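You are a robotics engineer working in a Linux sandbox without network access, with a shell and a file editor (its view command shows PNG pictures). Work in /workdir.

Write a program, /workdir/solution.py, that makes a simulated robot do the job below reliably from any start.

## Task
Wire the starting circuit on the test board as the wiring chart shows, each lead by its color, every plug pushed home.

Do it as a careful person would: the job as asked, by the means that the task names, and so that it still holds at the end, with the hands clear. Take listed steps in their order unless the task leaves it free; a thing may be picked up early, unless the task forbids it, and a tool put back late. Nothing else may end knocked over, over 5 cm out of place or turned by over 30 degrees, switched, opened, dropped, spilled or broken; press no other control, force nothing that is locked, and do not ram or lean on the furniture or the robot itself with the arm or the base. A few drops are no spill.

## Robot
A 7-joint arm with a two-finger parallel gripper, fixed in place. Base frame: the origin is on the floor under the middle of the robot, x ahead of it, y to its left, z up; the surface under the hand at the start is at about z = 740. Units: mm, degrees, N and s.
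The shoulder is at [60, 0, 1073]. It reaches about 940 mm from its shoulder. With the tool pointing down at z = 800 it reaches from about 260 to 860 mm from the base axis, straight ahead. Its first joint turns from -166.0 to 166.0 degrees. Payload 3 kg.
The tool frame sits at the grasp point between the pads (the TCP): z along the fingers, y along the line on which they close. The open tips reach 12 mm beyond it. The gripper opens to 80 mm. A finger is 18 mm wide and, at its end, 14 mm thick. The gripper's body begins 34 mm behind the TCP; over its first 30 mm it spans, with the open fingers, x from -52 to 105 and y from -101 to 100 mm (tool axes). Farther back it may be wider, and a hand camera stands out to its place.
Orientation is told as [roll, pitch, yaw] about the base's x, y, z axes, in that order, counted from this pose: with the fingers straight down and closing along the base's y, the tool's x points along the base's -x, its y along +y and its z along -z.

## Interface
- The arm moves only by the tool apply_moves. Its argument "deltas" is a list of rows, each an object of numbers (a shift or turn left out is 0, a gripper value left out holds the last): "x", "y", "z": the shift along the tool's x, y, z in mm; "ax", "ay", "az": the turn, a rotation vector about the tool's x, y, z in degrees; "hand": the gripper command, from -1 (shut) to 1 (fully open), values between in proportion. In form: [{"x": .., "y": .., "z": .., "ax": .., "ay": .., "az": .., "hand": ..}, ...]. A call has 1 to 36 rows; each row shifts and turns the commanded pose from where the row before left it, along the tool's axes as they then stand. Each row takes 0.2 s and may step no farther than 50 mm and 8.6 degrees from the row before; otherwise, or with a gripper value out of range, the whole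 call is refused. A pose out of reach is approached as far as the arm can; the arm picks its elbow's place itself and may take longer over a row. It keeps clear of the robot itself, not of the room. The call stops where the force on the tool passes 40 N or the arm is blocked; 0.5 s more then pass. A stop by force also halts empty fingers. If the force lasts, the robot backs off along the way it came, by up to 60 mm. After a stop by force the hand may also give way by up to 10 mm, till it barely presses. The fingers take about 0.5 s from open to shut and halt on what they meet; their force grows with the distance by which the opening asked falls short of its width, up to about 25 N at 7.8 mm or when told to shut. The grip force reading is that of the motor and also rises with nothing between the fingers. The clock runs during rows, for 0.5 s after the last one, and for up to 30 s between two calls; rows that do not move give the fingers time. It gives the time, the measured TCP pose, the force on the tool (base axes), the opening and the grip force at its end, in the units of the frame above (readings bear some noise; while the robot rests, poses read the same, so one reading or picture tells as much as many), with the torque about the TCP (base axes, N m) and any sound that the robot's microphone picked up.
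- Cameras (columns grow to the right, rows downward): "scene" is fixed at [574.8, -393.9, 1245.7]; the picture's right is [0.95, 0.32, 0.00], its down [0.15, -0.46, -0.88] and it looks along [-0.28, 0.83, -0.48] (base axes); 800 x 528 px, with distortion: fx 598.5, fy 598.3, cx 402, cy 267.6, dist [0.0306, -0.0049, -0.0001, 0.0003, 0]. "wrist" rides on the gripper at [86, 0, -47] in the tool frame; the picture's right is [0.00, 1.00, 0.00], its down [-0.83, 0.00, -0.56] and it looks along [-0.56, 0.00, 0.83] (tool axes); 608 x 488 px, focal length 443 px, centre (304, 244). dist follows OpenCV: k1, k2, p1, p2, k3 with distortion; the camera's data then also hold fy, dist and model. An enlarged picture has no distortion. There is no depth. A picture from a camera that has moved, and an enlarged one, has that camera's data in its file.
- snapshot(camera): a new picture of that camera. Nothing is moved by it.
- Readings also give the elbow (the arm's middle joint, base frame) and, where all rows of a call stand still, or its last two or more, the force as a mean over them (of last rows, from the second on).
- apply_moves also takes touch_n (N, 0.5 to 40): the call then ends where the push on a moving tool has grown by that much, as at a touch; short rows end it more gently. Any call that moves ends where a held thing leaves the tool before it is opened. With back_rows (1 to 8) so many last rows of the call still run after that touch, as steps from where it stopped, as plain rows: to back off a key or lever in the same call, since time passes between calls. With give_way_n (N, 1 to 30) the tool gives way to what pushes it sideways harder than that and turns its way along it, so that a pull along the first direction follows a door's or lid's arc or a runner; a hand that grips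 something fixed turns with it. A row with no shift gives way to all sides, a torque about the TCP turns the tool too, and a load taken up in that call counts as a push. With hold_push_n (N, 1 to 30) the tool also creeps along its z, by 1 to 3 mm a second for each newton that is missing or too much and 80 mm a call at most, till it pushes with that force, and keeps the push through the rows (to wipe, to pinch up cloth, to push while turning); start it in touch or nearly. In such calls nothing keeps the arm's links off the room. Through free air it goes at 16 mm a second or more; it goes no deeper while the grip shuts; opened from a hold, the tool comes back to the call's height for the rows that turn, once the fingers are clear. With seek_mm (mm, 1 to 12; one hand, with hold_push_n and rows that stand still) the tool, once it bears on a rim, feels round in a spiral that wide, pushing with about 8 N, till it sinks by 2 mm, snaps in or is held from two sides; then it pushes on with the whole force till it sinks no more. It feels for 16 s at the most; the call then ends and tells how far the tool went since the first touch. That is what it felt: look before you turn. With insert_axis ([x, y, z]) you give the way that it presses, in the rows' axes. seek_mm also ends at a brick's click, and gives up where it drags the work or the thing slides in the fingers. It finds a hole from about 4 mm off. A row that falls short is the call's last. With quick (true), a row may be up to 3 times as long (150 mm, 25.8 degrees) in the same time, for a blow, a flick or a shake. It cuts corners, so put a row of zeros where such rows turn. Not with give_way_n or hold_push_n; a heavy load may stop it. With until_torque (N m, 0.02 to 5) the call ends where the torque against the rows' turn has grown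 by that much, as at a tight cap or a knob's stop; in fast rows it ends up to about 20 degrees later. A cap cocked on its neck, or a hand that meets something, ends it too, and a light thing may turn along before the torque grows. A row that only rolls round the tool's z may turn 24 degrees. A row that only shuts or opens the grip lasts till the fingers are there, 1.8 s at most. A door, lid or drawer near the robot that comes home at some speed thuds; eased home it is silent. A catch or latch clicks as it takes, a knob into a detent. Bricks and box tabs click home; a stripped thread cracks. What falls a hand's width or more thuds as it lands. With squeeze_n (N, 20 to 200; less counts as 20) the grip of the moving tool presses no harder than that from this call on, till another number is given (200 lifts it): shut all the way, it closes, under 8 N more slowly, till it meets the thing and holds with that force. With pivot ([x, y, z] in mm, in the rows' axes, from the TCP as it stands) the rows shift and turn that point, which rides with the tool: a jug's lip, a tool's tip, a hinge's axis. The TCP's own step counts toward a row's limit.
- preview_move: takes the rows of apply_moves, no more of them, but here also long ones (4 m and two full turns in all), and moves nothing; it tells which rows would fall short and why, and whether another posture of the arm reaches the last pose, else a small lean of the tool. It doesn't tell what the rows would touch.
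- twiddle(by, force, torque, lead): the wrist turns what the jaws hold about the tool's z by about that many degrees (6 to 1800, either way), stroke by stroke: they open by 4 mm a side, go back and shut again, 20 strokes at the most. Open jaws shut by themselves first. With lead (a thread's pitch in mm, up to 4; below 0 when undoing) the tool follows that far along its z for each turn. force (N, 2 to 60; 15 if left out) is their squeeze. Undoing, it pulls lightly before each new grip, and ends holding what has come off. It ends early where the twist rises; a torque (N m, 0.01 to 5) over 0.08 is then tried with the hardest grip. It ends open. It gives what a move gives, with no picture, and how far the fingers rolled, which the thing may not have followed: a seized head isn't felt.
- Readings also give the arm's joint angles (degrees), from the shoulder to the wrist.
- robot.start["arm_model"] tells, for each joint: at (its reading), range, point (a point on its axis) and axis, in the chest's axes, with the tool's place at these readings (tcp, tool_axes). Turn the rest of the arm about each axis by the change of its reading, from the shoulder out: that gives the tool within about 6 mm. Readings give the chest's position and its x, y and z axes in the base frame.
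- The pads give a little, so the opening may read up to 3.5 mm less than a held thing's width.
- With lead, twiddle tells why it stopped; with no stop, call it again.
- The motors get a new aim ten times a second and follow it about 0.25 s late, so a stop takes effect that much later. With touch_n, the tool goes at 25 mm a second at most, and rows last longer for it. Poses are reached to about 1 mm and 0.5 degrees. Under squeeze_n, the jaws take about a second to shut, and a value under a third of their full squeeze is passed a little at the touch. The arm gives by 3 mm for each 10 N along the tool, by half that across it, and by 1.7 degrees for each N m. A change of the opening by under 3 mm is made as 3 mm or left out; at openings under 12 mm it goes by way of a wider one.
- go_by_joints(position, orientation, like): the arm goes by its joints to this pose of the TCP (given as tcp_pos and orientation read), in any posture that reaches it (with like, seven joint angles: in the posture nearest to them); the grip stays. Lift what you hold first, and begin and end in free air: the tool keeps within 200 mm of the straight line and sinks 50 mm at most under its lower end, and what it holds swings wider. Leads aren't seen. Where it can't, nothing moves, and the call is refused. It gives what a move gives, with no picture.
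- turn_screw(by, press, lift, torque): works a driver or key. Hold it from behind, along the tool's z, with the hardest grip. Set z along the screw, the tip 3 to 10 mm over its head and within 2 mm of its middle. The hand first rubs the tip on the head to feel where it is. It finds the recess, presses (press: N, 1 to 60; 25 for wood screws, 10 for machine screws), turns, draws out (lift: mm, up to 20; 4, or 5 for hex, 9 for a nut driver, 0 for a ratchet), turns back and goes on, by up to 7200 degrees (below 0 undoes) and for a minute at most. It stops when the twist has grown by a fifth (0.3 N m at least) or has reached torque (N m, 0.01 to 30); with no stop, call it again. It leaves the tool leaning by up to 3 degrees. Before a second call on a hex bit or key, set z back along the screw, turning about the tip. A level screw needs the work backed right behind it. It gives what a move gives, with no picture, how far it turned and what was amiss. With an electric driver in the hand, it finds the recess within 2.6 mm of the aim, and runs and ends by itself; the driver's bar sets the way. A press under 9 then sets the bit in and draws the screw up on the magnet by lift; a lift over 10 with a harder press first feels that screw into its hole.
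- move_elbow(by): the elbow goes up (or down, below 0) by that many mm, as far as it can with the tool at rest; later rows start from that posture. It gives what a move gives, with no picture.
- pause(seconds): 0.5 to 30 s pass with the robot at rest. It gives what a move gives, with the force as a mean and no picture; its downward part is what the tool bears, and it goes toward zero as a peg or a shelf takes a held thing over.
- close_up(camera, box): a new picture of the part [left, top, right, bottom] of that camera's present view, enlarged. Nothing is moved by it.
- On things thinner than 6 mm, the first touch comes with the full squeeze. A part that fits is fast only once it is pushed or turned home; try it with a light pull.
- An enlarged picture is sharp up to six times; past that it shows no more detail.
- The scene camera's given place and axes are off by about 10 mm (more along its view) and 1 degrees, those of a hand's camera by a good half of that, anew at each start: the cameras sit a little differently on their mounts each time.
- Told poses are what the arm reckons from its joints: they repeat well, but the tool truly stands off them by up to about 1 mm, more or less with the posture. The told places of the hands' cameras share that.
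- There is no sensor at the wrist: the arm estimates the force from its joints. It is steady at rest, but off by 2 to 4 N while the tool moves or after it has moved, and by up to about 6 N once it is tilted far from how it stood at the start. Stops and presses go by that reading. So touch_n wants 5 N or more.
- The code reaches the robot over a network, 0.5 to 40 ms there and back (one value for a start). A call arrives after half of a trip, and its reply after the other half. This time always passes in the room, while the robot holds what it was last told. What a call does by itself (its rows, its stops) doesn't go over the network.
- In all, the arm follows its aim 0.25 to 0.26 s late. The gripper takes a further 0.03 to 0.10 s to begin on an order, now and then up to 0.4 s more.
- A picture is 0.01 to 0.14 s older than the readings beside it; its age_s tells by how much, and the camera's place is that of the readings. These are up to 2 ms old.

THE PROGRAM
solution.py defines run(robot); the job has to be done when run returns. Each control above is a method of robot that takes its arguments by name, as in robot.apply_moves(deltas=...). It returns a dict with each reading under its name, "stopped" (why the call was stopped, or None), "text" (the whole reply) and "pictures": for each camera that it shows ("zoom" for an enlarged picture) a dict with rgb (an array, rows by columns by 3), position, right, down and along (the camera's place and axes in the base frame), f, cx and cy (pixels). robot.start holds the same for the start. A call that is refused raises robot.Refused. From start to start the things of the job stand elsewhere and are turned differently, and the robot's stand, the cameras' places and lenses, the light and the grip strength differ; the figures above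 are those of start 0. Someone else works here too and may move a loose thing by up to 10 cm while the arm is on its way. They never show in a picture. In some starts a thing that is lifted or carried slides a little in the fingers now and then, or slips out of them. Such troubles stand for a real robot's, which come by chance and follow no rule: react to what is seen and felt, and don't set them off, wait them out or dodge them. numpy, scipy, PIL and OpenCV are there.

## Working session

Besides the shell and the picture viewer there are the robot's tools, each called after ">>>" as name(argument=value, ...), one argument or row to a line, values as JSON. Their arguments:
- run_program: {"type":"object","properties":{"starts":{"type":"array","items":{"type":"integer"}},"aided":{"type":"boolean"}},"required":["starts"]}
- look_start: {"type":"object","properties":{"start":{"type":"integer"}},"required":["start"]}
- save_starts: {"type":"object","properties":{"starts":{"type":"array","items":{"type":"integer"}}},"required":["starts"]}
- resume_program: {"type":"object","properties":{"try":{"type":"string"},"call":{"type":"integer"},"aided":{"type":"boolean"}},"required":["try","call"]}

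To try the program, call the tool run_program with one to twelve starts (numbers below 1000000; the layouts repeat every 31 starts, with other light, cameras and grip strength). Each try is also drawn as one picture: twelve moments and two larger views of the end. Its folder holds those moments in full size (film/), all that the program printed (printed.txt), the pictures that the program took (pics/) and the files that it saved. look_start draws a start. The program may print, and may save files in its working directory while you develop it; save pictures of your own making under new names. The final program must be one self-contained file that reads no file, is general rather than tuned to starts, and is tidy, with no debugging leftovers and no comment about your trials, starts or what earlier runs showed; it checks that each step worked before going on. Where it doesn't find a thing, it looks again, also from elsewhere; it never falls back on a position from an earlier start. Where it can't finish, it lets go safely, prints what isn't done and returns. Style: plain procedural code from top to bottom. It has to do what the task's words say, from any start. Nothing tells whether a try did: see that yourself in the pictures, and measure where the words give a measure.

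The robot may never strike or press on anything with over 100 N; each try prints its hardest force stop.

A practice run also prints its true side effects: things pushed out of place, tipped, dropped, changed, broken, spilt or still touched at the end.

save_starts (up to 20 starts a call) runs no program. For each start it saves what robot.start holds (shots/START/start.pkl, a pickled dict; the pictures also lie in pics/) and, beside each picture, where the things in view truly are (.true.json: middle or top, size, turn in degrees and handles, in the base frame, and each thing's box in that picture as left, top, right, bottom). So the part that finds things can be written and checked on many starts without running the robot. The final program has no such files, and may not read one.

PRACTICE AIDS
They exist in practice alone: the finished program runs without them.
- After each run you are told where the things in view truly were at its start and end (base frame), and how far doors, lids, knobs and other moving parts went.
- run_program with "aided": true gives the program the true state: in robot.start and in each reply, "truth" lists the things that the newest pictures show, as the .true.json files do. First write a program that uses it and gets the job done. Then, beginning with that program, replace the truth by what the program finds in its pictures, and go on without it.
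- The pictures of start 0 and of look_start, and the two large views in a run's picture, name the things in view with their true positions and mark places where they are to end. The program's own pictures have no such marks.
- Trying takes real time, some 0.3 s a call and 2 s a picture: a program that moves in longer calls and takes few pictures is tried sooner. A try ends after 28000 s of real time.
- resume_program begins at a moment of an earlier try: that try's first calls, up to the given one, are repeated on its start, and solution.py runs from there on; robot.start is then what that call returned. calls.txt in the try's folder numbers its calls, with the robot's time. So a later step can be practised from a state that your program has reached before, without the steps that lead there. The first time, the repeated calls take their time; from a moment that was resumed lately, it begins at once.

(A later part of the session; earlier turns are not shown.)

```bash
cd /workdir && cat > tmp/acr.py <<'EOF'
import glob,sys,re,numpy as np
R=[]
for r in sys.argv[1:]:
  for d in sorted(glob.glob(f'runs/{r}_start*'),key=lambda d:int(d.split('start')[1])):
    try: L=open(d+'/log.txt').read().split('\n')
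    except: continue
    out=[];hold=None;n=0;first=None
    for l in L:
        if l.startswith('hold'):
            v=[float(x) for x in re.findall(r'-?\d+\.\d+',l)]; hold=v[1:5]; n=0
        if l.startswith('probe'):
            v=[float(x) for x in re.findall(r'-?\d+\.\d+',l)]; n+=1
            if v[2]<7: out.append((hold[1],v[1],v[0],n,hold[3])); R.append((d,)+out[-1])
    o=np.array(out)
    if len(o): print(d[5:],'hold %.2f+-%.2f'%(o[:,0].mean(),o[:,0].std()),'snap across %.2f+-%.2f'%(o[:,1].mean(),o[:,1].std()),'along %.2f+-%.2f'%(o[:,2].mean(),o[:,2].std()),'probes',o[:,3].astype(int).tolist(), 'total', sum(l.startswith('probe') for l in L))
A=np.array([r[1:] for r in R]); print(np.corrcoef(A[:,0],A[:,1])[0,1], np.polyfit(A[:,0],A[:,1],1), A[:,1].std())
EOF
python tmp/acr.py 042 060 062; cat src/55_hold.py; cat src/45_calib.py
```

```text
042_start62 hold 0.18+-0.29 snap across 0.37+-0.52 along -0.17+-0.93 probes [1, 1, 3, 1, 1, 1, 1, 1, 1, 1] total 12
042_start63 hold 0.04+-0.40 snap across -0.10+-0.26 along 0.67+-1.41 probes [1, 1, 1, 1, 1, 1, 2, 1, 1, 1, 2, 2] total 15
042_start64 hold -0.57+-0.27 snap across -0.61+-0.31 along 0.93+-0.73 probes [1, 3, 1, 1, 1, 1, 2, 1, 1, 1] total 13
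042_start65 hold -0.36+-0.40 snap across 0.14+-0.30 along 0.79+-1.40 probes [1, 1, 2, 1, 1, 1, 1, 2, 3, 1] total 14
042_start66 hold 0.22+-0.32 snap across 0.59+-0.28 along -0.15+-0.63 probes [1, 1, 1, 3, 1, 1, 1, 2, 1, 1] total 13
042_start67 hold 0.15+-0.28 snap across -0.04+-0.18 along 0.76+-0.93 probes [1, 1, 1, 1, 1, 1, 3, 1, 1, 3] total 14
042_start68 hold 0.23+-0.34 snap across 0.29+-0.25 along 0.23+-0.99 probes [1, 1, 1, 1, 1, 1, 1, 1, 6, 2] total 16
042_start69 hold 0.12+-0.35 snap across 0.43+-0.19 along -0.62+-0.69 probes [1, 1, 1, 1, 1, 1, 1, 1, 1, 1] total 10
042_start70 hold 0.02+-0.26 snap across 0.21+-0.18 along 0.70+-0.41 probes [1, 1, 1, 1, 1, 3, 1, 1, 1, 1] total 12
042_start71 hold -0.90+-0.36 snap across -0.58+-0.29 along 0.68+-1.06 probes [1, 3, 1, 2, 2, 1, 1, 1, 1, 1] total 22
060_start62 hold 0.39+-0.32 snap across 0.30+-0.59 along -0.07+-0.79 probes [1, 1, 3, 1, 1, 1, 3, 1, 1, 2] total 15
060_start63 hold 0.07+-0.39 snap across -0.15+-0.26 along 0.28+-0.76 probes [1, 1, 1, 1, 3, 1, 3, 1, 1, 1, 1, 1] total 16
060_start64 hold -0.75+-0.28 snap across -0.74+-0.32 along 0.74+-0.68 probes [1, 2, 1, 1, 1, 1, 2, 1, 3, 3, 4] total 28
060_start65 hold -0.29+-0.42 snap across 0.30+-0.46 along 0.04+-0.66 probes [1, 1, 1, 1, 1, 1, 1, 1, 1, 1, 1] total 11
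060_start66 hold 0.16+-0.35 snap across 0.51+-0.30 along 0.67+-0.80 probes [1, 1, 1, 1, 3, 1, 1, 1, 1, 1] total 12
060_start67 hold 0.00+-0.25 snap across -0.05+-0.21 along 0.40+-0.74 probes [1, 1, 1, 1, 1, 2, 1, 1, 1, 5] total 15
062_start82 hold -0.30+-0.39 snap across -0.07+-0.17 along 0.33+-0.70 probes [1, 1, 1, 1, 1, 1, 1, 1, 1, 1, 1, 1, 2] total 14
062_start83 hold -0.40+-0.27 snap across -0.38+-0.29 along 0.92+-0.90 probes [1, 1, 1, 1, 1, 1, 5, 1, 3, 1] total 16
062_start84 hold 0.21+-0.25 snap across 0.08+-0.29 along 0.69+-0.84 probes [1, 1, 1, 1, 1, 1, 1, 1, 1, 2] total 11
062_start85 hold -0.27+-0.16 snap across 0.01+-0.46 along 0.85+-0.77 probes [1, 1, 1, 1, 1, 1, 1, 1, 1, 1, 1] total 11
062_start86 hold -0.40+-0.48 snap across -0.37+-0.28 along 0.95+-1.01 probes [1, 1, 1, 1, 1, 1, 1, 1, 1, 1] total 10
062_start87 hold 0.13+-0.18 snap across -0.14+-0.23 along 0.82+-0.84 probes [1, 1, 1, 1, 1, 1, 3, 1, 1, 1] total 12
062_start88 hold 1.04+-0.25 snap across 1.01+-0.76 along -0.62+-0.93 probes [1, 1, 3, 1, 1, 1, 1, 3, 1, 1] total 38
062_start89 hold -0.01+-0.28 snap across 0.10+-0.29 along -0.68+-0.57 probes [1, 1, 1, 1, 1, 1, 1, 3, 1, 1] total 12
062_start90 hold -0.54+-0.30 snap across -0.18+-0.19 along 0.61+-0.48 probes [1, 3, 2, 5, 1, 1, 1, 1, 1, 1, 1] total 18
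062_start91 hold -0.03+-0.21 snap across 0.33+-0.26 along 1.01+-0.57 probes [1, 1, 2, 2, 3, 1, 1, 1, 2, 3, 4] total 21
062_start92 hold 0.08+-0.27 snap across 0.24+-0.40 along 0.21+-0.42 probes [1, 1, 1, 1, 1, 1, 1, 1, 1, 1] total 10
0.5316602585923588 [0.54413522 0.08952463] 0.5111826245777902


# ---------------------------------------------------------------- seeing the plug in the hand

# A hold tells where the root of the pin would be from the TCP if the plug sat straight (along the plug, across it
# and toward the camera), and by how much the plug has pitched, pin toward the camera, about the pads' middle.
NOMINAL_HOLD = np.array([GRIP_BACK + BODY / 2, 0, -GRIP_RISE, 0])
PADS = np.array([3.0, 0, -GRIP_RISE])


def held_points(holds, points):
    """For each hold, where points of the plug, counted from the root of its pin, are in the tool's axes."""
    along, across, near = np.moveaxis(holds[:, None, :3] + points - PADS, 2, 0)
    cos, sin = np.cos(np.radians(holds[:, 3:])), np.sin(np.radians(holds[:, 3:]))
    return (np.stack([along * cos - near * sin, across, along * sin + near * cos], -1) + PADS) @ attitude(0, LEAN)


def held_outline(face_shows):
    """Points on the outline of a held plug and their outward directions; it differs if the body's end face shows."""
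    rows = [(t, 2, 0, 0, 1) for t in np.arange(1.5, 7, 0.5)]
    rows += [(PIN - 2 + 2 * cos, 2 * sin, 0, cos, sin) for cos, sin, _ in map(toward, range(5, 96, 10))]
    rows += [(0, y, 1.8 if face_shows else 4.5, 1, 0) for y in np.arange(0.1, 1.6, 0.2)]
    rows += [(0, y, -4.5 if face_shows else 4.5, 1, 0) for y in np.arange(2.5, 4.1, 0.2)]
    rows += [(t, 6, 4.2, 0, 1) for t in np.arange(-6, -2, 0.4)]
    rows = np.vstack([rows, np.array(rows) * [1, -1, 1, 1, -1]])
    return rows[:, :3], np.column_stack([rows[:, 3:], np.zeros(len(rows))])


def fit_hold(view):
    """How the plug sits in the fingers: (the share of its outline that shows sharply there, hold)."""
    image = cv2.GaussianBlur(log_colours(view), (0, 0), 0.001 * view["f"])
    position, axes = view["tool"]
    outlines = held_outline(False), held_outline(True)

    def best_of(holds, gap):
        def placed(points):
            return held_points(holds, points) @ axes.T + position

        root, tip = np.moveaxis(placed(np.array([(0, 0, 0), (PIN, 0, 0)])), 1, 0)
        face_shows = (((view["eye"] - root) * (tip - root)).sum(1) > 0)[:, None, None]
        points, normals = (np.where(face_shows, shown, hidden) for hidden, shown in zip(*outlines))
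        steps = edge_steps(view, image, placed(points), placed(points + normals) - placed(points), gap)
        scores = np.sqrt(np.minimum(np.linalg.norm(steps, axis=2) / (0.2 + 1.33 * gap), 1.0)).mean(1)
        scores += 0.005 * np.minimum(holds[:, 3], 0)
        return scores.max(), holds[scores.argmax()]

    slid = [(along, across, 0, 0) for along in np.arange(-9, 10, 0.2) for across in np.arange(-2, 2.1, 0.2)]
    straight = best_of(NOMINAL_HOLD + slid, 0.35)
    tipped = [(along, across, 0, pitch) for along in np.arange(-2.5, 2.6, 0.12) for across in (-0.1, 0, 0.1)
              for pitch in range(-16, 23, 2)]
    pitched = best_of(straight[1] + tipped, 0.15)
    return pitched if pitched[0] > 0.875 else (min(straight[0], 0.875), straight[1])

# ---------------------------------------------------------------- measuring the board

def ring_response(view, middle, half, cell):
    """How well a socket's ring, brass or glaring white, fits at each point of a level grid round middle."""
    patch = sample(log_colours(view), project(view, level_grid(middle, half + 9, cell)), np.nan)
    if np.isnan(patch).any():
        return np.zeros((2 * round(half / cell) + 1,) * 2, np.float32)
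    radius = np.linalg.norm(level_grid(np.zeros(3), 9, cell), axis=2)
    ring, rest = (radius > 4.0) & (radius < 6.25), (radius < 3.6) | (radius > 6.6) & (radius < 8.0)
    kernel = (ring / ring.sum() - rest / rest.sum()).astype(np.float32)
    tones = [ramp(tone - np.percentile(tone, 30), 0.05, full).astype(np.float32)
             for tone, full in ((patch[..., 0] - patch[..., 2], 0.6), (patch.mean(2), 0.8))]
    brass, glare = (cv2.matchTemplate(tone, kernel, cv2.TM_CCORR) for tone in tones)
    return brass if brass.max() > 0.4 else glare


def find_ring(view, middle, half):
    """The pixel of the ring's middle, if one shows within half of where it is expected."""
    cell = 0.25
    response = ring_response(view, middle, half, cell)
    if response.max() < 0.4 or response.max() > response[1:-1, 1:-1].max():
        return None
    weight = np.maximum(response - 0.9 * response.max(), 0)
    return project(view, np.tensordot(weight, level_grid(middle, half, cell), 2) / weight.sum())


def sight_rings(job, view, half, nearer=0.0):
    """Sightings (view, socket, pixel) of the rings, all shifted alike by up to half, with the camera so much nearer."""
    view = make_view(view, job["mount"] + [0, 0, nearer, 0, 0, 0])
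    places = {name: from_board(job["board"], place) for name, place in SOCKETS.items()}
    responses = [np.maximum(ring_response(view, place, half, 0.5), 0) ** 2 for place in places.values()]
    votes = sum(cv2.GaussianBlur(cv2.dilate(response, np.ones((7, 7))), (0, 0), 2) for response in responses)
    offset = level_grid(np.zeros(3), half, 0.5).reshape(-1, 3)[votes.argmax()]
    seen = [(view, name, find_ring(view, place + offset, 4)) for name, place in places.items()]
    return [sighting for sighting in seen if sighting[2] is not None]


def fit_board(job, height, doubt):
    """Fits the board's pose and the wrist camera's mount to the sightings; gives the error that is left.

    The bench is taken to be at height, give or take doubt.
    """
    def misses(values):
        rows = [(project(make_view(view, values[4:]), from_board(values[:4], SOCKETS[name])) - pixel)
                * np.linalg.norm(view["eye"] - job["board"][:3]) / view["f"] / 0.4
                for view, name, pixel in job["sightings"]]
        return np.concatenate(rows + [values[4:7] / [6, 6, 12], values[7:] / 0.8, [(values[2] - height) / doubt]])

    fit = least_squares(misses, np.append(job["board"], job["mount"]), loss="soft_l1",
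                        x_scale=[1, 1, 1, .3, 1, 1, 1, .2, .2, .2])
    job["board"], job["mount"] = fit.x[:4], fit.x[4:]
    return 0.4 * np.percentile(np.abs(fit.fun[:-7]), 80)


def locate_board(job):
    """Finds the board roughly, in the scene camera or else by sweeping the bench with the wrist camera."""
    robot = job["robot"]
    score, board = search_board(make_view(robot.snapshot(camera="scene")["pictures"]["scene"]))
    first = bearing(tool_pose(job)[0])
    targets = [board[:3]] if score > 0.55 else []
    targets += [520 * toward(first + turn) + BENCH_Z * UP for turn in (0, 35, -35, 70, -70)]
    for target in targets:
        goal = viewpoint(job, target, 470)
        if not (reset_posture(job, goal) or travel(job, goal)):
            continue
        score, board = search_board(photograph(job))
        dbg("board", score, board)  # DBG
        if score > 0.6:
            job["board"] = board
            if measure_board(job):
                return True
    return False


def measure_board(job):
    """Sights the sockets from several sides, which fixes both the board and the camera's mount."""
    views, job["sightings"] = [], []
    for u, distance, swing, tilt in ((0, 360, 0, 30), (-50, 290, -80, 20), (50, 290, 30, 50), (60, 250, 90, -10),
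                                     (0, 300, 170, 0), (-70, 250, 110, -15), (0, 240, -10, 10)):
        if travel(job, viewpoint(job, from_board(job["board"], [u, 0, 45]), distance, swing, tilt)):
            views.append(photograph(job))
            choices = [sight_rings(job, views[-1], 30, nearer) for nearer in (0, -12, 12, -24, 24, -36, 36)]
            job["sightings"] += max(choices, key=len)
            if len(job["sightings"]) < 4:
                return False
            fit_board(job, BENCH_Z, 3)
            dbg("rings", len(job["sightings"]), job["board"], job["mount"])  # DBG
    job["sightings"] = [sighting for view in views for sighting in sight_rings(job, view, 2)]
    return len(job["sightings"]) >= 25 and fit_board(job, BENCH_Z, 10) < 1.0


def on_chart(across, up):
    """Points of the chart's face in its own frame, by their distances across it and up from its foot."""
    foot, top = np.array(CHART_FACE, float)
    return np.concatenate([across[..., None], foot + up[..., None] * (top - foot) / np.linalg.norm(top - foot)], -1)


def search_chart(view, board):
    """Best match of the chart's outline behind the board: (score, chart)."""
    across, up = (g.ravel() for g in np.meshgrid(np.linspace(-1, 1, 15), np.linspace(-1, 1, 9)))
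    rim, half = np.maximum(np.abs(across), np.abs(up)) == 1, np.linalg.norm(np.subtract(*CHART_FACE)) / 2
    outlines = [on_chart(across[rim] * (CHART_WIDTH / 2 + grow), half + up[rim] * (half + grow)) for grow in (-6, 6)]
    logs = log_colours(view)
    warmth = logs[..., 0] - logs[..., 2]
    paper = ramp(warmth - np.percentile(warmth, 75), -0.25, -0.45) * ramp(logs.mean(2) - np.median(logs), -0.3, 0.0)
    paper = cv2.GaussianBlur(paper.astype(np.float32), (0, 0), 2.0)
    feet = from_board(board, [(u, v, 0) for u in range(-200, 201, 8) for v in range(200, 421, 6)])
    matches = []
    for yaw in board[3] + np.arange(-30, 31, 2):
        inner, outer = (sample(paper, project(view, feet[:, None] + outline @ spin(yaw).T), np.nan)
                        for outline in outlines)
        scores = np.nan_to_num(inner - outer).mean(1)
        matches.append((scores.max(), np.append(feet[scores.argmax()], yaw)))
    return max(matches, key=lambda match: match[0])


def read_chart(view, chart):
    """The two sockets of each colour, from the dots on the chart's plan of the board; None if a dot is unclear."""
    logs, inks, misfits = log_colours(view), np.repeat(list(COLOURS.values()), 2, axis=0), []
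    across, up = np.meshgrid(np.arange(-16, 17.0), np.arange(-16, 17.0))
    for u, v, _ in SOCKETS.values():
        patch = sample(logs, project(view, from_board(chart, on_chart(1.16 * u + across, 170 + 1.06 * v + up))))
        tones = (cv2.blur(patch, (7, 7)) - np.median(patch, axis=(0, 1)))[6:-6, 6:-6].reshape(-1, 1, 3)
        misfits.append(np.linalg.norm(tones - inks, axis=2).min(0) / np.linalg.norm(inks, axis=1))
    sockets, chosen = linear_sum_assignment(misfits)
    dbg("dots", np.array(misfits)[sockets, chosen])  # DBG
    circuit = {}
    for name, ink in zip(SOCKETS, chosen):
        circuit.setdefault(list(COLOURS)[ink // 2], []).append(name)
    return circuit if np.array(misfits)[sockets, chosen].max() < 0.6 else None


def locate_chart(job):
    """Finds and reads the chart, which stands behind the board and which the hand has to keep off."""
    for u, distance in ((30, 560), (-60, 560), (120, 560), (-130, 600), (0, 640)):
        if travel(job, viewpoint(job, from_board(job["board"], [u, 270, 90]), distance, 0, 2)):
            view = photograph(job)
            score, chart = search_chart(view, job["board"])
            dbg("chart", score, chart)  # DBG
            circuit = read_chart(view, chart) if score > 0.3 else None
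            if circuit:
                job["chart"], job["circuit"] = chart, circuit
                return True
    return False
```

```bash
cd /workdir && cat src/60_plan.py
```

```text
# ---------------------------------------------------------------- planning

def loose_solids(job, plug):
    """The loose plugs other than the given one, as solids."""
    return [(other[:3] + toward(other[3]) * 2, spin(other[3]), np.array([25.0, 7.0, 6.0]))
            for plugs in job["loose"].values() for other in plugs if np.linalg.norm(other[:3] - plug[:3]) > 8]


def grasp_of(job, plug, grip=PLUGGING):
    """The pose for taking a plug.  For plugging in, the hand leans over the cable as far as the bench lets it
    and no farther than the plug's slope asks; otherwise the finger tips stay above any cable."""
    turn, tilt = grip
    if grip == PLUGGING:
        tilt += min(plug[4], 0.0)
        position = plug[:3] + attitude(plug[3], tilt) @ attitude(0, LEAN).T @ [-GRIP_BACK, 0, GRIP_RISE]
        return np.append(position[:2], max(position[2], job["board"][2] + 6 + GRIP_RISE)), plug[3], tilt
    tips = toward(abs(tilt)) @ [12, 9, 0]
    return np.append(plug[:2], tips + max(plug[2] - 2, job["board"][2] + 5)), plug[3] + turn, tilt


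def squared(grip):
    """The grip as it is once the closing fingers have turned the plug."""
    return 180 * round(grip[0] / 180), grip[1]


def raised(goal, height):
    return goal[0] + height * UP, *goal[1:]


def look_pose(grasp):
    """Where the camera sees the plug well, a little short of a grasp."""
    position, heading, tilt = grasp
    return position + 65 * UP - (25 + 0.3 * tilt) * toward(heading), heading, tilt


def fits(job, solids, grasp, spare=0.0):
    """Whether the open hand can look at a plug and take it."""
    if distance_to(solids, HAND[::3] @ attitude(*grasp[1:]).T + grasp[0]).min() < 3 + spare:
        return False
    for pose in (grasp, look_pose(grasp)):
        fingers, hand, margin = room_at(job, solids, *pose, 26)
        if fingers < 1.5 + spare or hand < 3 + spare or margin < 5 + spare:
            return False
    return True


def map_at(job, image, points):
    return sample(image.astype(np.float32), (to_board(job["board"], points) - MAP[0, 0])[..., :2] / MAP_CELL)


def distances_within(cells):
    return cv2.distanceTransform(cells.astype(np.uint8), cv2.DIST_L2, 5) * MAP_CELL


def edge_distances(job):
    """For each cell of the map, how far it lies inside the part of the bench top that has been seen."""
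    top = (job["top"] | inside(PLATE, MAP, 40)).astype(np.uint8)
    for step, size in ((cv2.MORPH_CLOSE, 4), (cv2.MORPH_OPEN, 13), (cv2.MORPH_CLOSE, 21)):
        top = cv2.morphologyEx(top, step, np.ones((size, size)), borderValue=0)
    return distances_within(top)


def bare_for(job, colour):
    """The cells of the map that are bare wood once the lead of that colour is lifted."""
    return job["map"]["wood"] | cv2.dilate(job["map"][colour].astype(np.uint8), np.ones((3, 3))).astype(bool)


def free_spots(job, plug):
    """Places with a heading where a plug would lie on bare wood, well inside the bench's edges."""
    own = np.linalg.norm((from_board(job["board"], MAP) - plug[:3] + 12 * toward(plug[3]))[..., :2], axis=2) < 40
    bare, edges = job["map"]["wood"] | own & ~inside(PLATE, MAP, 3), edge_distances(job)
    points = from_board(job["board"], MAP[::5, ::5][(edges[::5, ::5] > 50) & bare[::5, ::5]]) + 6 * UP
    spots = []
    for heading in np.arange(0, 360, 15) + job["board"][3]:
        patch = round_plug(np.array([0, 0, 0, heading]), np.arange(-34, 39, 3), np.arange(-36, 37, 3)).reshape(-1, 3)
        clear = (map_at(job, bare, points[:, None] + patch) < 0.5).sum(1) <= 2
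        spots += [[*point, heading, 0] for point in points[clear]]
    return np.array(spots).reshape(-1, 5)


def usable_grips(job, plug, grips, spare=0.0):
    """Those of the grips for which there is room at a plug and which have not failed there."""
    solids = fixed_solids(job) + loose_solids(job, plug)
    failed = [grip for place, grip in job["missed"] if np.linalg.norm(place - plug[:3]) < 8]
    return [grip for grip in grips if failed.count(grip) < 1 + (grip == PLUGGING) and len(failed) < 5
            and fits(job, solids, grasp_of(job, plug, grip), spare)]


def sprung_back(spots, plug, anchor):
    """Where a plug laid at each spot comes to rest: its cable takes back half of a stretch and most of a turn."""
    away, before = (spots[:, :3] - anchor) * [1, 1, 0], (plug[:3] - anchor) * [1, 1, 0]
    radius = np.linalg.norm(away, axis=1, keepdims=True)
    turn = wrap(bearing(away.T) - bearing(before) + plug[3] - spots[:, 3])
    return np.column_stack([spots[:, :3] - away / radius * np.clip(0.5 * (radius - np.linalg.norm(before)), 0, 35),
                            spots[:, 3] + np.clip(0.8 * turn, -30, 30), spots[:, 4]])


def plan_shift(job, plug, socket):
    """For the free plug of a lead seated in socket: a grip, and a spot where it could be taken for plugging in."""
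    solids, anchor = fixed_solids(job) + loose_solids(job, plug), from_board(job["board"], SOCKETS[socket])
    grips, spots = usable_grips(job, plug, MOVING, -1.0), free_spots(job, plug)
    away, sprung = spots[:, :3] - anchor, sprung_back(spots, plug, anchor)
    bend = np.abs(wrap(spots[:, 3] - bearing(away.T)))
    others = np.maximum.reduce([job["map"][colour] for colour, ends in job["circuit"].items() if socket not in ends])
    cost = np.linalg.norm(spots[:, :3] - plug[:3], axis=1) + 1.2 * np.abs(wrap(spots[:, 3] - plug[3]))
    cost += 1.5 * np.maximum(bend - 45, 0)
    cost += 150 * sum(np.linalg.norm(spots[:, :3] - old, axis=1) < 25 for old in job["tried"])
    cost += 8 * np.maximum(40 - map_at(job, distances_within(~others), sprung[:, :3]), 0)
    order = np.argsort(cost)
    order = order[(np.linalg.norm(away, axis=1) + 0.4 * bend < TETHER + 45)[order]]
    for spare, spare_after in ((10.0, 4.0), (3.0, 0.0), (3.0, None)) if grips else ():
        for spot, rest in zip(spots[order[:1200]], sprung[order[:1200]]):
            if ((spare_after is None or fits(job, solids, grasp_of(job, rest), spare_after))
                    and fits(job, solids, grasp_of(job, spot), spare)):
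                for grip in grips[:4]:
                    grasp, place = grasp_of(job, plug, grip), grasp_of(job, spot, squared(grip))
                    if abs(swing_of(*place) - swing_of(*grasp)) < 200 and fits(job, solids, place):
                        return grip, spot
    return None


def plan_laying(job, colour, grip, near):
    """For a lead that hangs from the hand: where the hand lands its lower end, and the spot for the held end."""
    bare = bare_for(job, colour)
    solids = fixed_solids(job) + loose_solids(job, np.zeros(5))
    spots = free_spots(dict(job, map={"wood": bare}), np.zeros(5))
    back = -axis_of(spots)[:, None]
    lines = spots[:, None, :3] + np.arange(0, 281, 8)[:, None] * back
    room = distances_within(bare | (edge_distances(job) == 0))
    cost = 0.3 * np.linalg.norm(spots[:, :3] - near, axis=1)
    cost += 6 * np.maximum(110 - map_at(job, edge_distances(job), lines).min(1), 0)
    cost += 8 * np.maximum(50 - map_at(job, room, lines), 0).mean(1)
    cost += 1000 * inside(PLATE, to_board(job["board"], lines), 50).any(1)
    cost += 5 * np.maximum(120 - distance_to([chart_solid(job["chart"])], lines[:, -1]), 0)
    cost += 150 * sum(np.linalg.norm(spots[:, :3] - old, axis=1) < 40 for old in job["tried"])
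    for index in np.argsort(cost)[:2000]:
        place = grasp_of(job, spots[index], grip)
        landing = swung(np.append(lines[index, -1, :2], job["board"][2] + HANG), swing_of(*place), 0)
        if (fits(job, solids, grasp_of(job, spots[index]), 12) and fits(job, solids, place, 5)
                and posture(job, *landing)[1] > 5):
            return landing, spots[index]
    return None


def cable_grasps(job, colour):
    """Straight stretches of a lead on bare wood, each with a grip; those a little behind a plug come first."""
    points = from_board(job["board"], MAP[job["map"][colour] & (edge_distances(job) > 15)]) + 6 * UP
    plugs = [plug[:3] for plug in job["loose"][colour]]
    cable, options, looked = cv2.dilate(job["map"][colour].astype(np.uint8), np.ones((3, 3))), [], []
    for heading in np.arange(0, 180, 15) if len(points) else []:
        origin = np.array([0, 0, 0, heading])
        line, flanks = (round_plug(origin, np.arange(-12, 13, 3), across).reshape(-1, 3)
                        for across in ([0], [side * gap for side in (-1, 1) for gap in range(9, 22, 3)]))
        straight = map_at(job, cable, points[:, None] + line).mean(1)
        clear = map_at(job, job["map"]["wood"], points[:, None] + flanks).mean(1)
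        good = (straight > 0.85) & (clear > 0.75)
        for point, value in zip(points[good], (straight + 5 * clear)[good]):
            ahead = min((plug - point for plug in plugs), key=np.linalg.norm, default=70 * toward(heading))
            stretch = np.append(point, [heading + 180 * (ahead @ toward(heading) < 0), 0])
            options.append((value - abs(np.linalg.norm(ahead) - 60) / 40, stretch))
    for _, stretch in sorted(options, key=lambda option: -option[0]):
        if all(np.linalg.norm(stretch[:3] - other[:3]) > 15 for other in looked):
            looked.append(stretch)
            for grip in usable_grips(job, stretch, MOVING, 1.0)[:1]:
                yield stretch, grip


def seat_pose(job, socket, heading, hold, height=0.0):
    """The pose in which a held plug, sitting straight, has its body height above the socket's mouth."""
    root = from_board(job["board"], SOCKETS[socket]) + height * UP
    return root - attitude(heading, LEAN - 90) @ attitude(0, LEAN).T @ hold[:3], heading, LEAN - 90


def heading_values(job, socket, seated):
    """For each heading with room for the hand at a socket, how ample that room is."""
    solids = fixed_solids(dict(job, seated=[name for name in seated if name != socket]))
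    values = {}
    for heading in job["board"][3] + np.arange(-70, 171, 5):
        fingers, hand, margin = room_at(job, solids, *seat_pose(job, socket, heading, NOMINAL_HOLD, 1), 23)
        if min(fingers, hand) > 1 and margin > 4:
            margin = min(margin, posture(job, *seat_pose(job, socket, heading, NOMINAL_HOLD, 70))[1])
            balked = sum(name == socket and abs(heading - old) < 12 for name, old in job["balked"])
            values[heading] = min(hand, 1.5 * (margin - 3), 15) + 0.02 * min(hand, 2 * margin) - 2 * balked
    return values


def lane_spot(job, socket, lane, distance):
    """A plug on the bench that points away from a socket, in the direction lane."""
    return np.append(from_board(job["board"], [*SOCKETS[socket][:2], 6]) + distance * toward(lane), [lane, 0])


def landing_pose(job, hover, lane):
    """Where the hand is when the hanging plug is over the far end of its lane."""
    above = np.append(hover[0][:2], job["board"][2] + HANG)
    return headed_like(hover, above + (LANE + 45) * toward(lane) + 60 * toward(hover[1]), 0.0)


def lane_values(job, colour, socket):
    """For each direction from a socket, how well the lead's free plug would lie there."""
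    bare, edges, values = bare_for(job, colour), edge_distances(job), {}
    later = dict(job, seated=[*job["seated"], socket], loose={**job["loose"], colour: []})
    solids = fixed_solids(later) + loose_solids(later, np.zeros(5))
    standing = from_board(job["board"], np.reshape([SOCKETS[name] for name in job["seated"]], (-1, 3)))
    for lane in job["board"][3] + np.arange(-180, 180, 5):
        strip = round_plug(lane_spot(job, socket, lane, LANE), np.arange(-60, 91, 3), np.arange(-45, 46, 3))
        edge = map_at(job, edges, strip[15]).min()
        if (edge < 30 or inside(PLATE, to_board(job["board"], strip), 5).any()
                or distance_to([chart_solid(job["chart"])], strip[15]).min() < 110):
            continue
        grasps = [grasp_of(job, lane_spot(job, socket, lane, LANE + off)) for off in (-30, 0, 20)]
        _, hand, margin = np.mean([np.clip(room_at(job, solids, *grasp, 27), -5, 20) for grasp in grasps], axis=0)
        clutter = (map_at(job, bare, strip) < 0.5).sum()
        along, across, _ = ((standing - lane_spot(job, socket, lane, 0)[:3]) @ spin(lane)).T
        failed = sum(name == socket and abs(wrap(lane - old)) < 25 for name, old in job["failed"])
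        values[lane] = (0.4 * hand + 0.25 * margin + 0.15 * min(edge, 70) - 5 * min(clutter, 8) / 8 - 0.06 * clutter
                        - 4 * (ramp(np.abs(across), 45, 15) * (along > 0)).sum() - 10 * failed)
    return values


def plan_lead(job, colour):
    """The socket to fill first, the hand's heading there and the lane for the free plug, or None."""
    options = []
    for first, second in (job["circuit"][colour], job["circuit"][colour][::-1]):
        later = max(heading_values(job, second, [*job["seated"], first]).values(), default=-99)
        lanes = lane_values(job, colour, first)
        for heading, room in heading_values(job, first, job["seated"]).items():
            worth = min(room, 13) + 0.2 * room + min(later, 12)
            options += [(worth + value + 0.12 * min(abs(wrap(heading - lane)), 90), first, heading, lane)
                        for lane, value in lanes.items()]
    for _, socket, heading, lane in sorted(options, reverse=True):
        if posture(job, *landing_pose(job, seat_pose(job, socket, heading, NOMINAL_HOLD), lane))[1] > 5:
            return socket, heading, lane
    return None
```

```bash
cd /workdir && cat src/40_arm.py src/20_geom.py
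```

```text
# ---------------------------------------------------------------- the arm and its clearance

def swing_of(position, heading, tilt):
    """Heading counted from the way back to the robot, in the turn that the wrist allows."""
    return wrap(heading - bearing(position) - 180.0, 45.0 - 0.9 * tilt)


def swung(position, swing, tilt):
    """The goal with that swing, as far as the last joint allows it."""
    return position, bearing(position) + 180 + np.clip(swing, -104 - 1.35 * tilt, 198 - 0.8 * tilt), tilt


def headed_like(goal, position, tilt):
    """The goal at position with the heading of another, as far as the last joint allows it."""
    return swung(position, swing_of(*goal) + wrap(bearing(goal[0]) - bearing(position)), tilt)


def angle_about(axis, start, end):
    return np.degrees(np.arctan2(np.cross(start, end) @ axis, start @ end))


def posture(job, position, heading, tilt):
    """The elbow-up posture for a pose: joint angles, their margin to limits and a straight wrist, and the forearm."""
    x, _, z = attitude(heading, tilt).T
    out, leaning = toward(bearing(position - job["shoulder"])), abs(tilt) > 20
    forearm = out - UP
    for _ in range(6):
        offset = forearm if leaning else out
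        offset = offset - (offset @ z) * z
        offset /= np.linalg.norm(offset)
        wrist = position - 207 * z - 88 * offset - job["shoulder"]
        reach, out = np.linalg.norm(wrist), toward(bearing(wrist))
        if reach > 715:
            return np.zeros(7), -1.0, np.array([position, position])
        upper = np.arccos(wrist[2] / reach) - np.arccos((326.6 ** 2 + reach ** 2 - 392.8 ** 2) / (2 * 326.6 * reach))
        elbow = 326.6 * (np.sin(upper) * out + np.cos(upper) * UP)
        lower = np.degrees(np.arctan2((wrist - elbow) @ out, (wrist - elbow)[2])) + 12.1
        forearm = np.sin(np.radians(lower)) * out + np.cos(np.radians(lower)) * UP
    lean = np.degrees(upper) - 14.6
    hinge = np.cross(offset, z)
    joints = np.array([bearing(out), lean, 0, lower - lean, angle_about(forearm, np.cross(UP, out), hinge),
                       angle_about(hinge, forearm, z), wrap(angle_about(z, -offset, x), -45)])
    low, high = job["limits"].T
    margin = min((joints - low).min(), (high - joints).min(), joints[3] - 25, 2 * (joints[5] - 10) if leaning else 90)
    return joints, margin, np.linspace(wrist, elbow, 8) + job["shoulder"]


def prism(outline, y0, y1, pitch=7.0):
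    """Points on a solid of the hand: an outline in the tool's x-z plane, drawn along y."""
    outline = np.array(outline, float)
    edge = np.vstack([np.linspace(a, b, int(np.linalg.norm(b - a) / pitch) + 1, endpoint=False)
                      for a, b in zip(outline, np.roll(outline, -1, 0))])
    return np.array([(x, y, z) for y in np.linspace(y0, y1, int((y1 - y0) / pitch) + 2) for x, z in edge])


HAND = np.vstack([
    prism([(-20, -34), (20, -34), (30, -100), (-30, -100)], -102, 102),
    prism([(-52, -46), (-30, -46), (-30, -86), (-52, -86)], -18, 18),
    prism([(96, -50), (115, -75), (92, -90), (74, -65)], -15, 15),
    prism([(80, -72), (88, -84), (30, -108), (28, -94)], -7, 7),
    prism([(-36, -100), (36, -100), (36, -168), (-36, -168)], -94, 105, 12),
    prism([(-48, -108), (48, -108), (50, -285), (-50, -285)], -45, 45, 14)])


def finger_points(opening):
    inner = opening / 2
    finger = np.vstack([prism([(-9, 12), (9, 12), (9, -8), (-9, -8)], inner, inner + 14, 4),
                        prism([(-10, -22), (10, -22), (10, -34), (-10, -34)], inner + 13, inner + 27, 5)])
    return np.vstack([finger, finger * [1, -1, 1]])


def board_solid(board, box):
    """A box of the board frame as a solid: (middle, axes, half sizes)."""
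    middle = from_board(board, [(box[0] + box[1]) / 2, (box[2] + box[3]) / 2, box[4] / 2])
    return middle, spin(board[3]), np.array([box[1] - box[0], box[3] - box[2], box[4]]) / 2


def chart_solid(chart):
    foot, top = np.array(CHART_FACE, float)
    slope = np.append(0.0, top - foot) / np.linalg.norm(top - foot)
    axes = spin(chart[3]) @ np.column_stack([[1, 0, 0], np.cross(slope, [1, 0, 0]), slope])
    middle = from_board(chart, np.append(0.0, (foot + top) / 2)) + 10 * axes[:, 1]
    return middle, axes, np.array([CHART_WIDTH / 2 + 8, 18, np.linalg.norm(top - foot) / 2 + 8])


def distance_to(solids, points):
    """Distance of each point from the nearest solid, below 0 inside one."""
    nearest = np.full(len(points), np.inf)
    for middle, axes, half in solids:
        over = np.abs((points - middle) @ axes) - half
        nearest = np.minimum(nearest, np.linalg.norm(np.maximum(over, 0), axis=1) + np.minimum(over.max(1), 0))
    return nearest


def fixed_solids(job):
    boxes = [PLATE] + DARK_BLOCKS + GREY_BLOCKS + FITTINGS
    for u, v, z in (SOCKETS[name] for name in job["seated"]):
        boxes.append((u - 7, u + 7, v - 7, v + 7, z + 26))
        boxes.append((u - 3, u + 3, v - 3, v + 3, z + 38))
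    return [board_solid(job["board"], box) for box in boxes] + [chart_solid(job["chart"])]


def room_at(job, solids, position, heading, tilt, opening):
    """Clearance of the fingers, clearance of the hand and arm, and the joints' margin at a pose."""
    axes = attitude(heading, tilt)
    _, margin, forearm = posture(job, position, heading, tilt)
    links = min(distance_to(solids, forearm).min(), forearm[:, 2].min() - job["board"][2]) - 80
    hand = distance_to(solids, HAND @ axes.T + position).min()
    return distance_to(solids, finger_points(opening) @ axes.T + position).min(), min(hand, links), margin


# ---------------------------------------------------------------- moving

def tool_pose(job):
    reading = job["reading"]
    return (np.array(reading["tcp_pos"], float),
            Rotation.from_euler("xyz", reading["orientation"], degrees=True).as_matrix() @ TOOL_DOWN)


def tool_state(job):
    """The present position, heading and tilt."""
    position, axes = tool_pose(job)
    return position, bearing(axes[:, 1]) + 90, np.degrees(np.arctan2(axes[2, 0], -axes[2, 2]))


def rows_through(position, axes, poses):
    rows = []
    for next_position, next_axes in poses:
        turn = Rotation.from_matrix(axes.T @ next_axes).as_rotvec(degrees=True)
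        count = int(np.linalg.norm(turn) / 8.4) + 1
        for _ in range(count):
            step = axes.T @ (next_position - position) / count
            rows.append(dict(zip(("x", "y", "z", "ax", "ay", "az"), map(float, [*step, *turn / count]))))
            axes = axes @ turned(turn / count)
        position = next_position
    return rows


def path_through(state, goals, step):
    """States, a row apart, from state through the goals; the heading keeps within the last joint's turn."""
    path = []
    for goal in goals:
        start = np.array([*state[0], swing_of(*state), state[2]])
        change = np.array([*goal[0], swing_of(*goal), goal[2]]) - start
        sweep = abs(change[3] + wrap(bearing(goal[0]) - bearing(state[0])))
        count = int(max(np.linalg.norm(change[:3]) / step, np.hypot(sweep, change[4]) / min(step / 2, 6.5))) + 1
        for point in start + np.outer(np.arange(1, count + 1) / count, change):
            path.append((point[:3], bearing(point) + 180 + point[3], point[4]))
        state = goal
    return path


def send(job, rows, **options):
    """Runs rows and notes what was heard; True if all of them ran."""
    if dbg_drop(job, rows, options): return False  # DBG
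    for first in range(0, len(rows), 36):
        try:
            job["reading"] = job["robot"].apply_moves(deltas=rows[first:first + 36], **options)
        except job["robot"].Refused:
            dbg("REFUSED", rows[first:first + 36])  # DBG
            return False
        job["heard"] += " " + str(job["reading"].get("heard", ""))
        job["popped"] |= "pop" in str(job["reading"].get("heard", ""))
        dbg_move(job, rows[first:first + 36], options)  # DBG
        if job["reading"]["stopped"]:
            return False
    return True


def rows_to(job, goals, step=35.0):
    path = path_through(tool_state(job), goals, step)
    return rows_through(*tool_pose(job), [(p, attitude(heading, tilt)) for p, heading, tilt in path])


def move(job, *goals, step=35.0, opening=None, **options):
    """Moves through goals, each (position, heading, tilt); True on arrival."""
    rows = rows_to(job, goals, step)
    if opening is not None:
        rows[0]["hand"] = opening / 40.0 - 1.0
    return send(job, rows, **options) and np.linalg.norm(tool_pose(job)[0] - goals[-1][0]) < 8


def shift(job, vector, step=35.0, **options):
    """Shifts the commanded pose, whatever load the tool bears."""
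    count = int(np.linalg.norm(vector) / step) + 1
    row = dict(zip("xyz", map(float, tool_pose(job)[1].T @ vector / count)))
    return send(job, [row] * count, **options)


def set_grip(job, opening):
    """Sets the opening, again if a stop by force has halted the fingers."""
    for _ in range(2):
        if send(job, [{"hand": opening / 40.0 - 1.0}]):
            break
    return job["reading"]["grip_width"]


def raise_elbow(job):
    if abs(job["reading"]["joint angles"][2]) > 15:
        with suppress(job["robot"].Refused):
            job["reading"] = job["robot"].move_elbow(by=300)
        dbg_move(job, [], {})  # DBG


def rise(job, goal):
    """Moves up to goal; where the arm is too folded or too stretched for that, it makes room as well."""
    outward = toward(bearing(goal[0])) * (100 if np.linalg.norm(goal[0][:2]) < 550 else -60)
    return move(job, goal, step=25) or move(job, headed_like(goal, goal[0] + outward, 0.0), step=25)


def travel(job, goal, opening=None):
    """Takes the empty hand to goal: up, across above the leads and the chart, and down."""
    position, heading, tilt = tool_state(job)
    if np.linalg.norm((goal[0] - position)[:2]) < 25 and max(abs(wrap(goal[1] - heading)), abs(goal[2] - tilt)) < 15:
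        return move(job, goal, opening=opening)
    height = BENCH_Z + (CRUISE if "chart" in job else 340)
    while True:
        start = (np.append(position[:2], max(position[2], height)), heading, tilt)
        end = (np.append(goal[0][:2], max(goal[0][2], height)), *goal[1:])
        if height >= BENCH_Z + 340 or all(
                distance_to([chart_solid(job["chart"])], HAND @ attitude(h, t).T + p).min() > 25
                for p, h, t in path_through(start, [end], 35.0)):
            break
        height += 40
    risen = rise(job, start)
    raise_elbow(job)
    if not risen or abs(job["reading"]["joint angles"][2]) > 35:
        reset_posture(job, end)
    if not move(job, end, opening=opening) and not reset_posture(job, end):
        return False
    return move(job, goal)


def reset_posture(job, goal):
    """Goes by the joints to the elbow-up posture of a pose high over the bench."""
    position = np.append(goal[0][:2], max(goal[0][2], BENCH_Z + 380))
    shift(job, UP * max(0.0, BENCH_Z + 380 - tool_pose(job)[0][2]))
    angles = Rotation.from_matrix(attitude(*goal[1:]) @ TOOL_DOWN).as_euler("xyz", degrees=True)
    try:
        job["reading"] = job["robot"].go_by_joints(position=position.tolist(), orientation=angles.tolist(),
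                                                   like=posture(job, position, *goal[1:])[0].tolist())
    except job["robot"].Refused:
        return False
    return not job["reading"]["stopped"] and move(job, goal)


def carry(job, goal):
    """Takes a hanging lead to goal in stages, with the elbow kept up."""
    for stage in path_through(tool_state(job), [goal], 22)[13:-5:14] + [goal]:
        if not move(job, stage, step=22):
            return False
        raise_elbow(job)
    if abs(job["reading"]["joint angles"][2]) > 70 and not reset_posture(job, goal):
        return False
    job["reading"] = job["robot"].pause(seconds=1.5)
    return True


def photograph(job, box=None, steady=False):
    """A view of the wrist camera, enlarged if a box is given."""
    if not steady:
        job["reading"] = job["robot"].pause(seconds=0.5)
    if box is None:
        picture = job["robot"].snapshot(camera="wrist")["pictures"]["wrist"]
    else:
        picture = job["robot"].close_up(camera="wrist", box=[int(edge) for edge in box])["pictures"]["zoom"]
    dbg_picture(job, picture)  # DBG
    return make_view(dict(picture, tool=tool_pose(job), opening=job["reading"]["grip_width"]), job["mount"])


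def viewpoint(job, target, distance, swing=0.0, tilt=34.0):
    """The goal at which the wrist camera looks at target from that distance."""
    heading = bearing(target) + 180 + swing
    return target - attitude(heading, tilt) @ (job["eye"] + distance * job["gaze"]), heading, tilt


def look_down(job, target, distance):
    """A view of target from above and from the robot's side of the bench, or None."""
    swing = wrap(job["board"][3] + 90 - bearing(target))
    for tilt in (30, 15, 0, -15):
        goal = viewpoint(job, target, distance, swing, tilt)
        if posture(job, *goal)[1] > 15 and travel(job, goal, opening=80):
            return photograph(job)
    return None


# ---------------------------------------------------------------- geometry and pictures

def toward(angle):
    return np.array([np.cos(np.radians(angle)), np.sin(np.radians(angle)), 0.0])


def bearing(vector):
    return np.degrees(np.arctan2(vector[1], vector[0]))


def wrap(angle, middle=0.0):
    return (angle - middle + 180.0) % 360.0 - 180.0 + middle


def spin(angle):
    return np.column_stack([toward(angle), toward(angle + 90), UP])


def turned(rotation_vector):
    return cv2.Rodrigues(np.radians(np.asarray(rotation_vector, float)))[0]


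def attitude(heading, tilt):
    sin, cos = np.sin(np.radians(tilt)), np.cos(np.radians(tilt))
    x, z = cos * toward(heading) + sin * UP, sin * toward(heading) - cos * UP
    return np.column_stack([x, np.cross(z, x), z])


def from_board(board, points):
    """board is (x, y, z, yaw) of the board frame."""
    return np.asarray(points, float) @ spin(board[3]).T + board[:3]


def to_board(board, points):
    return (np.asarray(points, float) - board[:3]) @ spin(board[3])


def camera_of(picture, mount=np.zeros(6)):
    """Place and axes of a picture's camera, corrected by a shift and a turn of its mount."""
    axes = np.column_stack([picture["right"], picture["down"], picture["along"]])
    return np.asarray(picture["position"]) + axes @ mount[:3], axes @ turned(mount[3:])


def project(view, points):
    """Pixel indices (column, row) of base-frame points; far off the picture if behind it."""
    local = (np.asarray(points, float) - view["eye"]) @ view["axes"]
    x, y = (local[..., k] / np.maximum(local[..., 2], 1.0) for k in (0, 1))
    if "dist" in view:
        k1, k2, p1, p2, k3 = view["dist"]
        rr = np.minimum(x * x + y * y, 2.0)
        gain = 1 + rr * (k1 + rr * (k2 + rr * k3))
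        x, y = (x * gain + 2 * p1 * x * y + p2 * (rr + 2 * x * x),
                y * gain + 2 * p2 * x * y + p1 * (rr + 2 * y * y))
    return np.stack([view["f"] * x + view["cx"], view.get("fy", view["f"]) * y + view["cy"]], -1) - 0.5


def make_view(picture, mount=np.zeros(6)):
    eye, axes = camera_of(picture, mount)
    return dict(picture, eye=eye, axes=axes)


def sample(image, pixels, outside=0.0):
    """The image's values at an array of pixels of any shape."""
    flat = np.clip(pixels, -1e4, 1e4).astype(np.float32).reshape(-1, 2)
    rows = np.resize(flat, (len(flat) // 2048 + 1, 2048, 2))
    values = cv2.remap(image, rows, None, cv2.INTER_LINEAR, borderValue=(outside,) * 4)
    return values.reshape(-1, *image.shape[2:])[:len(flat)].reshape(pixels.shape[:-1] + image.shape[2:])


def level_grid(middle, half, cell):
    """Square grid of level points; columns run along x and rows along y."""
    steps = np.arange(-round(half / cell), round(half / cell) + 1) * cell
    x, y = np.meshgrid(steps, steps)
    return np.stack([x, y, np.zeros_like(x)], -1) + middle


def ramp(value, zero, one):
    return np.clip((value - zero) / (one - zero), 0.0, 1.0)


def log_colours(view):
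    return np.log(view["rgb"].astype(np.float32) + 8.0)


def edge_steps(view, image, points, normals, gap):
    """By how much the image differs between gap inside and gap outside each point of an outline."""
    return sample(image, project(view, points - gap * normals)) - sample(image, project(view, points + gap * normals))


def climb(scores, start, steps, rounds):
    """Pattern search for the top of a function that scores many points at once: (score, point)."""
    moves = np.stack(np.meshgrid(*[[0, -step, step] if step else [0] for step in steps]), -1).reshape(-1, len(steps))
    best, size = np.array(start, float), 1.0
    for _ in range(rounds):
        values = scores(best + size * moves)
        best = best + size * moves[values.argmax()]
        size *= 0.5 if values.argmax() == 0 else 1.0
        if size < 0.05:
            break
    return float(values.max()), best


def climb_best(scores, starts, count, steps, rounds=30):
    """The highest top reached from the count best of the starts."""
    chosen = starts[np.argsort(-scores(starts), kind="stable")[:count]]
    return max((climb(scores, start, steps, rounds) for start in chosen), key=lambda top: top[0])
```

```bash
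cd /workdir && cat > tmp/acr2.py <<'EOF'
import glob,sys,re,numpy as np
R=[];M=[]
for r in sys.argv[1:]:
  for k,d in enumerate(sorted(glob.glob(f'runs/{r}_start*'),key=lambda d:int(d.split('start')[1]))):
    try: L=open(d+'/log.txt').read().split('\n')
    except: continue
    out=[];hold=None;n=0;first=None
    for l in L:
        if l.startswith('plan'): name=' '.join(l.split()[1:-2]); head=float(l.split()[-2])
        if l.startswith('hold'):
            v=[float(x) for x in re.findall(r'-?\d+\.\d+',l)]; hold=v[1:5]; n=0
        if l.startswith('probe'):
            v=[float(x) for x in re.findall(r'-?\d+\.\d+',l)]; n+=1
            if n==1: M.append((hold[1],v[2]<7,hold[3]))
            if v[2]<7 and n==1: out.append((hold[1],v[1],v[0],n,hold[3],head,name))
    if len(out)>4:
        o=np.array([x[:6] for x in out]); 
        for x,y in zip(o,out): R.append((*x,o[:,0].mean(),o[:,1].mean(),y[6]))
A=np.array([r[:8] for r in R]); M=np.array(M)
print('n',len(A))
print('within slope',np.polyfit(A[:,0]-A[:,6],A[:,1]-A[:,7],1),'between',np.polyfit(A[:,6],A[:,7],1))
for lo,hi in ((0,.25),(.25,.55),(.55,.85),(.85,3)):
    s=(abs(M[:,0])>=lo)&(abs(M[:,0])<hi); print(lo,hi,s.sum(),'first hit %.2f'%M[s,1].mean())
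for w in (0,.25,.5,.75,1): print(w,np.std(A[:,1]-w*A[:,0]),np.mean(A[:,1]-w*A[:,0]))
for nm in sorted({r[8] for r in R}):
    s=np.array([r[8]==nm for r in R]); print(nm,s.sum(),'hold %.2f'%(A[s,0]-A[s,6]).mean(),'res %.2f+-%.2f'%((A[s,1]-.6*A[s,0]).mean(),(A[s,1]-.6*A[s,0]).std()),'along %.2f+-%.2f'%((A[s,2]+.45*A[s,4]).mean(),(A[s,2]+.45*A[s,4]).std()))
EOF
python tmp/acr2.py 031 042 060 062
```

```text
n 312
within slope [1.61989123e-01 1.88562005e-17] between [0.76070527 0.09971913]
0 0.25 137 first hit 0.85
0.25 0.55 133 first hit 0.87
0.55 0.85 64 first hit 0.78
0.85 3 44 first hit 0.66
0 0.48447237812491356 0.06387820512820512
0.25 0.4333417416756486 0.07565705128205127
0.5 0.4129201384803799 0.08743589743589744
0.75 0.427629994526254 0.09921474358974358
1 0.474213221500717 0.11099358974358975
BATTERY + 28 hold -0.02 res 0.15+-0.38 along 1.14+-1.14
BATTERY - 27 hold -0.01 res 0.25+-0.44 along 1.15+-1.40
BLADE IN 31 hold -0.00 res 0.18+-0.45 along 1.75+-1.44
BLADE OUT 29 hold 0.03 res -0.01+-0.41 along 1.11+-1.15
BRAKE IN 37 hold 0.03 res -0.08+-0.42 along 0.82+-1.43
BRAKE OUT 34 hold 0.06 res -0.09+-0.34 along 0.92+-1.68
KEY B 30 hold 0.02 res 0.09+-0.40 along 0.85+-1.35
KEY S 32 hold -0.08 res 0.19+-0.38 along 0.80+-1.17
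SOLENOID COIL 30 hold -0.01 res 0.15+-0.37 along 0.93+-1.16
SOLENOID GND 34 hold -0.04 res 0.15+-0.38 along 0.88+-0.98
```

```bash
cd /workdir && cat > tmp/simprobe.py <<'EOF'
import numpy as np,cv2
ramp=lambda v,z,o:np.clip((v-z)/(o-z),0,1)
along, across = np.meshgrid(np.arange(-12, 9.1, 0.25), np.arange(-3.5, 3.6, 0.25))
H=np.stack([along,across],-1)
def trial(rng,hole,w,s,n,rad):
    b=np.exp(-0.5*((along+0.6)/1.6)**2)+0.2*np.exp(-0.5*((along+0.9)/3.6)**2)
    b=b*(np.exp(-0.5*(across/0.6)**2)+w*np.exp(-0.5*(across/s)**2))
    for k in range(n):
        aim=H.reshape(-1,2)[cv2.GaussianBlur(b,(0,0),3.5).argmax()]+rng.normal(0,0.35,2)
        if np.linalg.norm(aim-hole)<rad: return k+1
        b=cv2.GaussianBlur(b*(0.03+ramp(np.linalg.norm(H-aim,axis=2),1.0,2.0)),(0,0),1.0)
    return 99
rng=np.random.default_rng(0)
for w,s,n in ((0,1,8),(0.15,1.5,8),(0.15,1.5,10),(0.3,1.4,10),(0.3,1.4,12)):
    out=[]
    for c,sa in ((0,1.2),(0.8,1.2),(1.5,1.2),(2,1.2),(2.5,1.2),(0.3,3.0),(1,3.0)):
        r=np.array([trial(rng,np.array([rng.normal(-0.6,sa),c]),w,s,n,1.5) for _ in range(200)])
        out.append('%.2f/%.1f'%((r<99).mean(),r[r<99].mean() if (r<99).any() else 0))
    print(w,s,n,out)
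EOF
python tmp/simprobe.py
```

```text
0 1 8 ['1.00/1.3', '1.00/1.7', '0.77/3.7', '0.26/5.5', '0.10/6.3', '0.95/2.5', '0.93/2.9']
0.15 1.5 8 ['1.00/1.4', '1.00/1.6', '0.92/4.2', '0.71/6.3', '0.59/6.4', '0.93/2.3', '0.88/2.9']
0.15 1.5 10 ['1.00/1.3', '1.00/1.7', '0.97/3.9', '0.91/6.4', '0.76/7.6', '0.97/2.8', '0.93/3.2']
0.3 1.4 10 ['1.00/1.4', '1.00/1.6', '0.97/3.9', '0.85/5.9', '0.82/6.9', '0.95/2.8', '0.91/3.3']
0.3 1.4 12 ['1.00/1.4', '1.00/1.6', '0.97/4.1', '0.95/6.2', '0.89/7.4', '0.98/2.8', '0.95/3.5']
```

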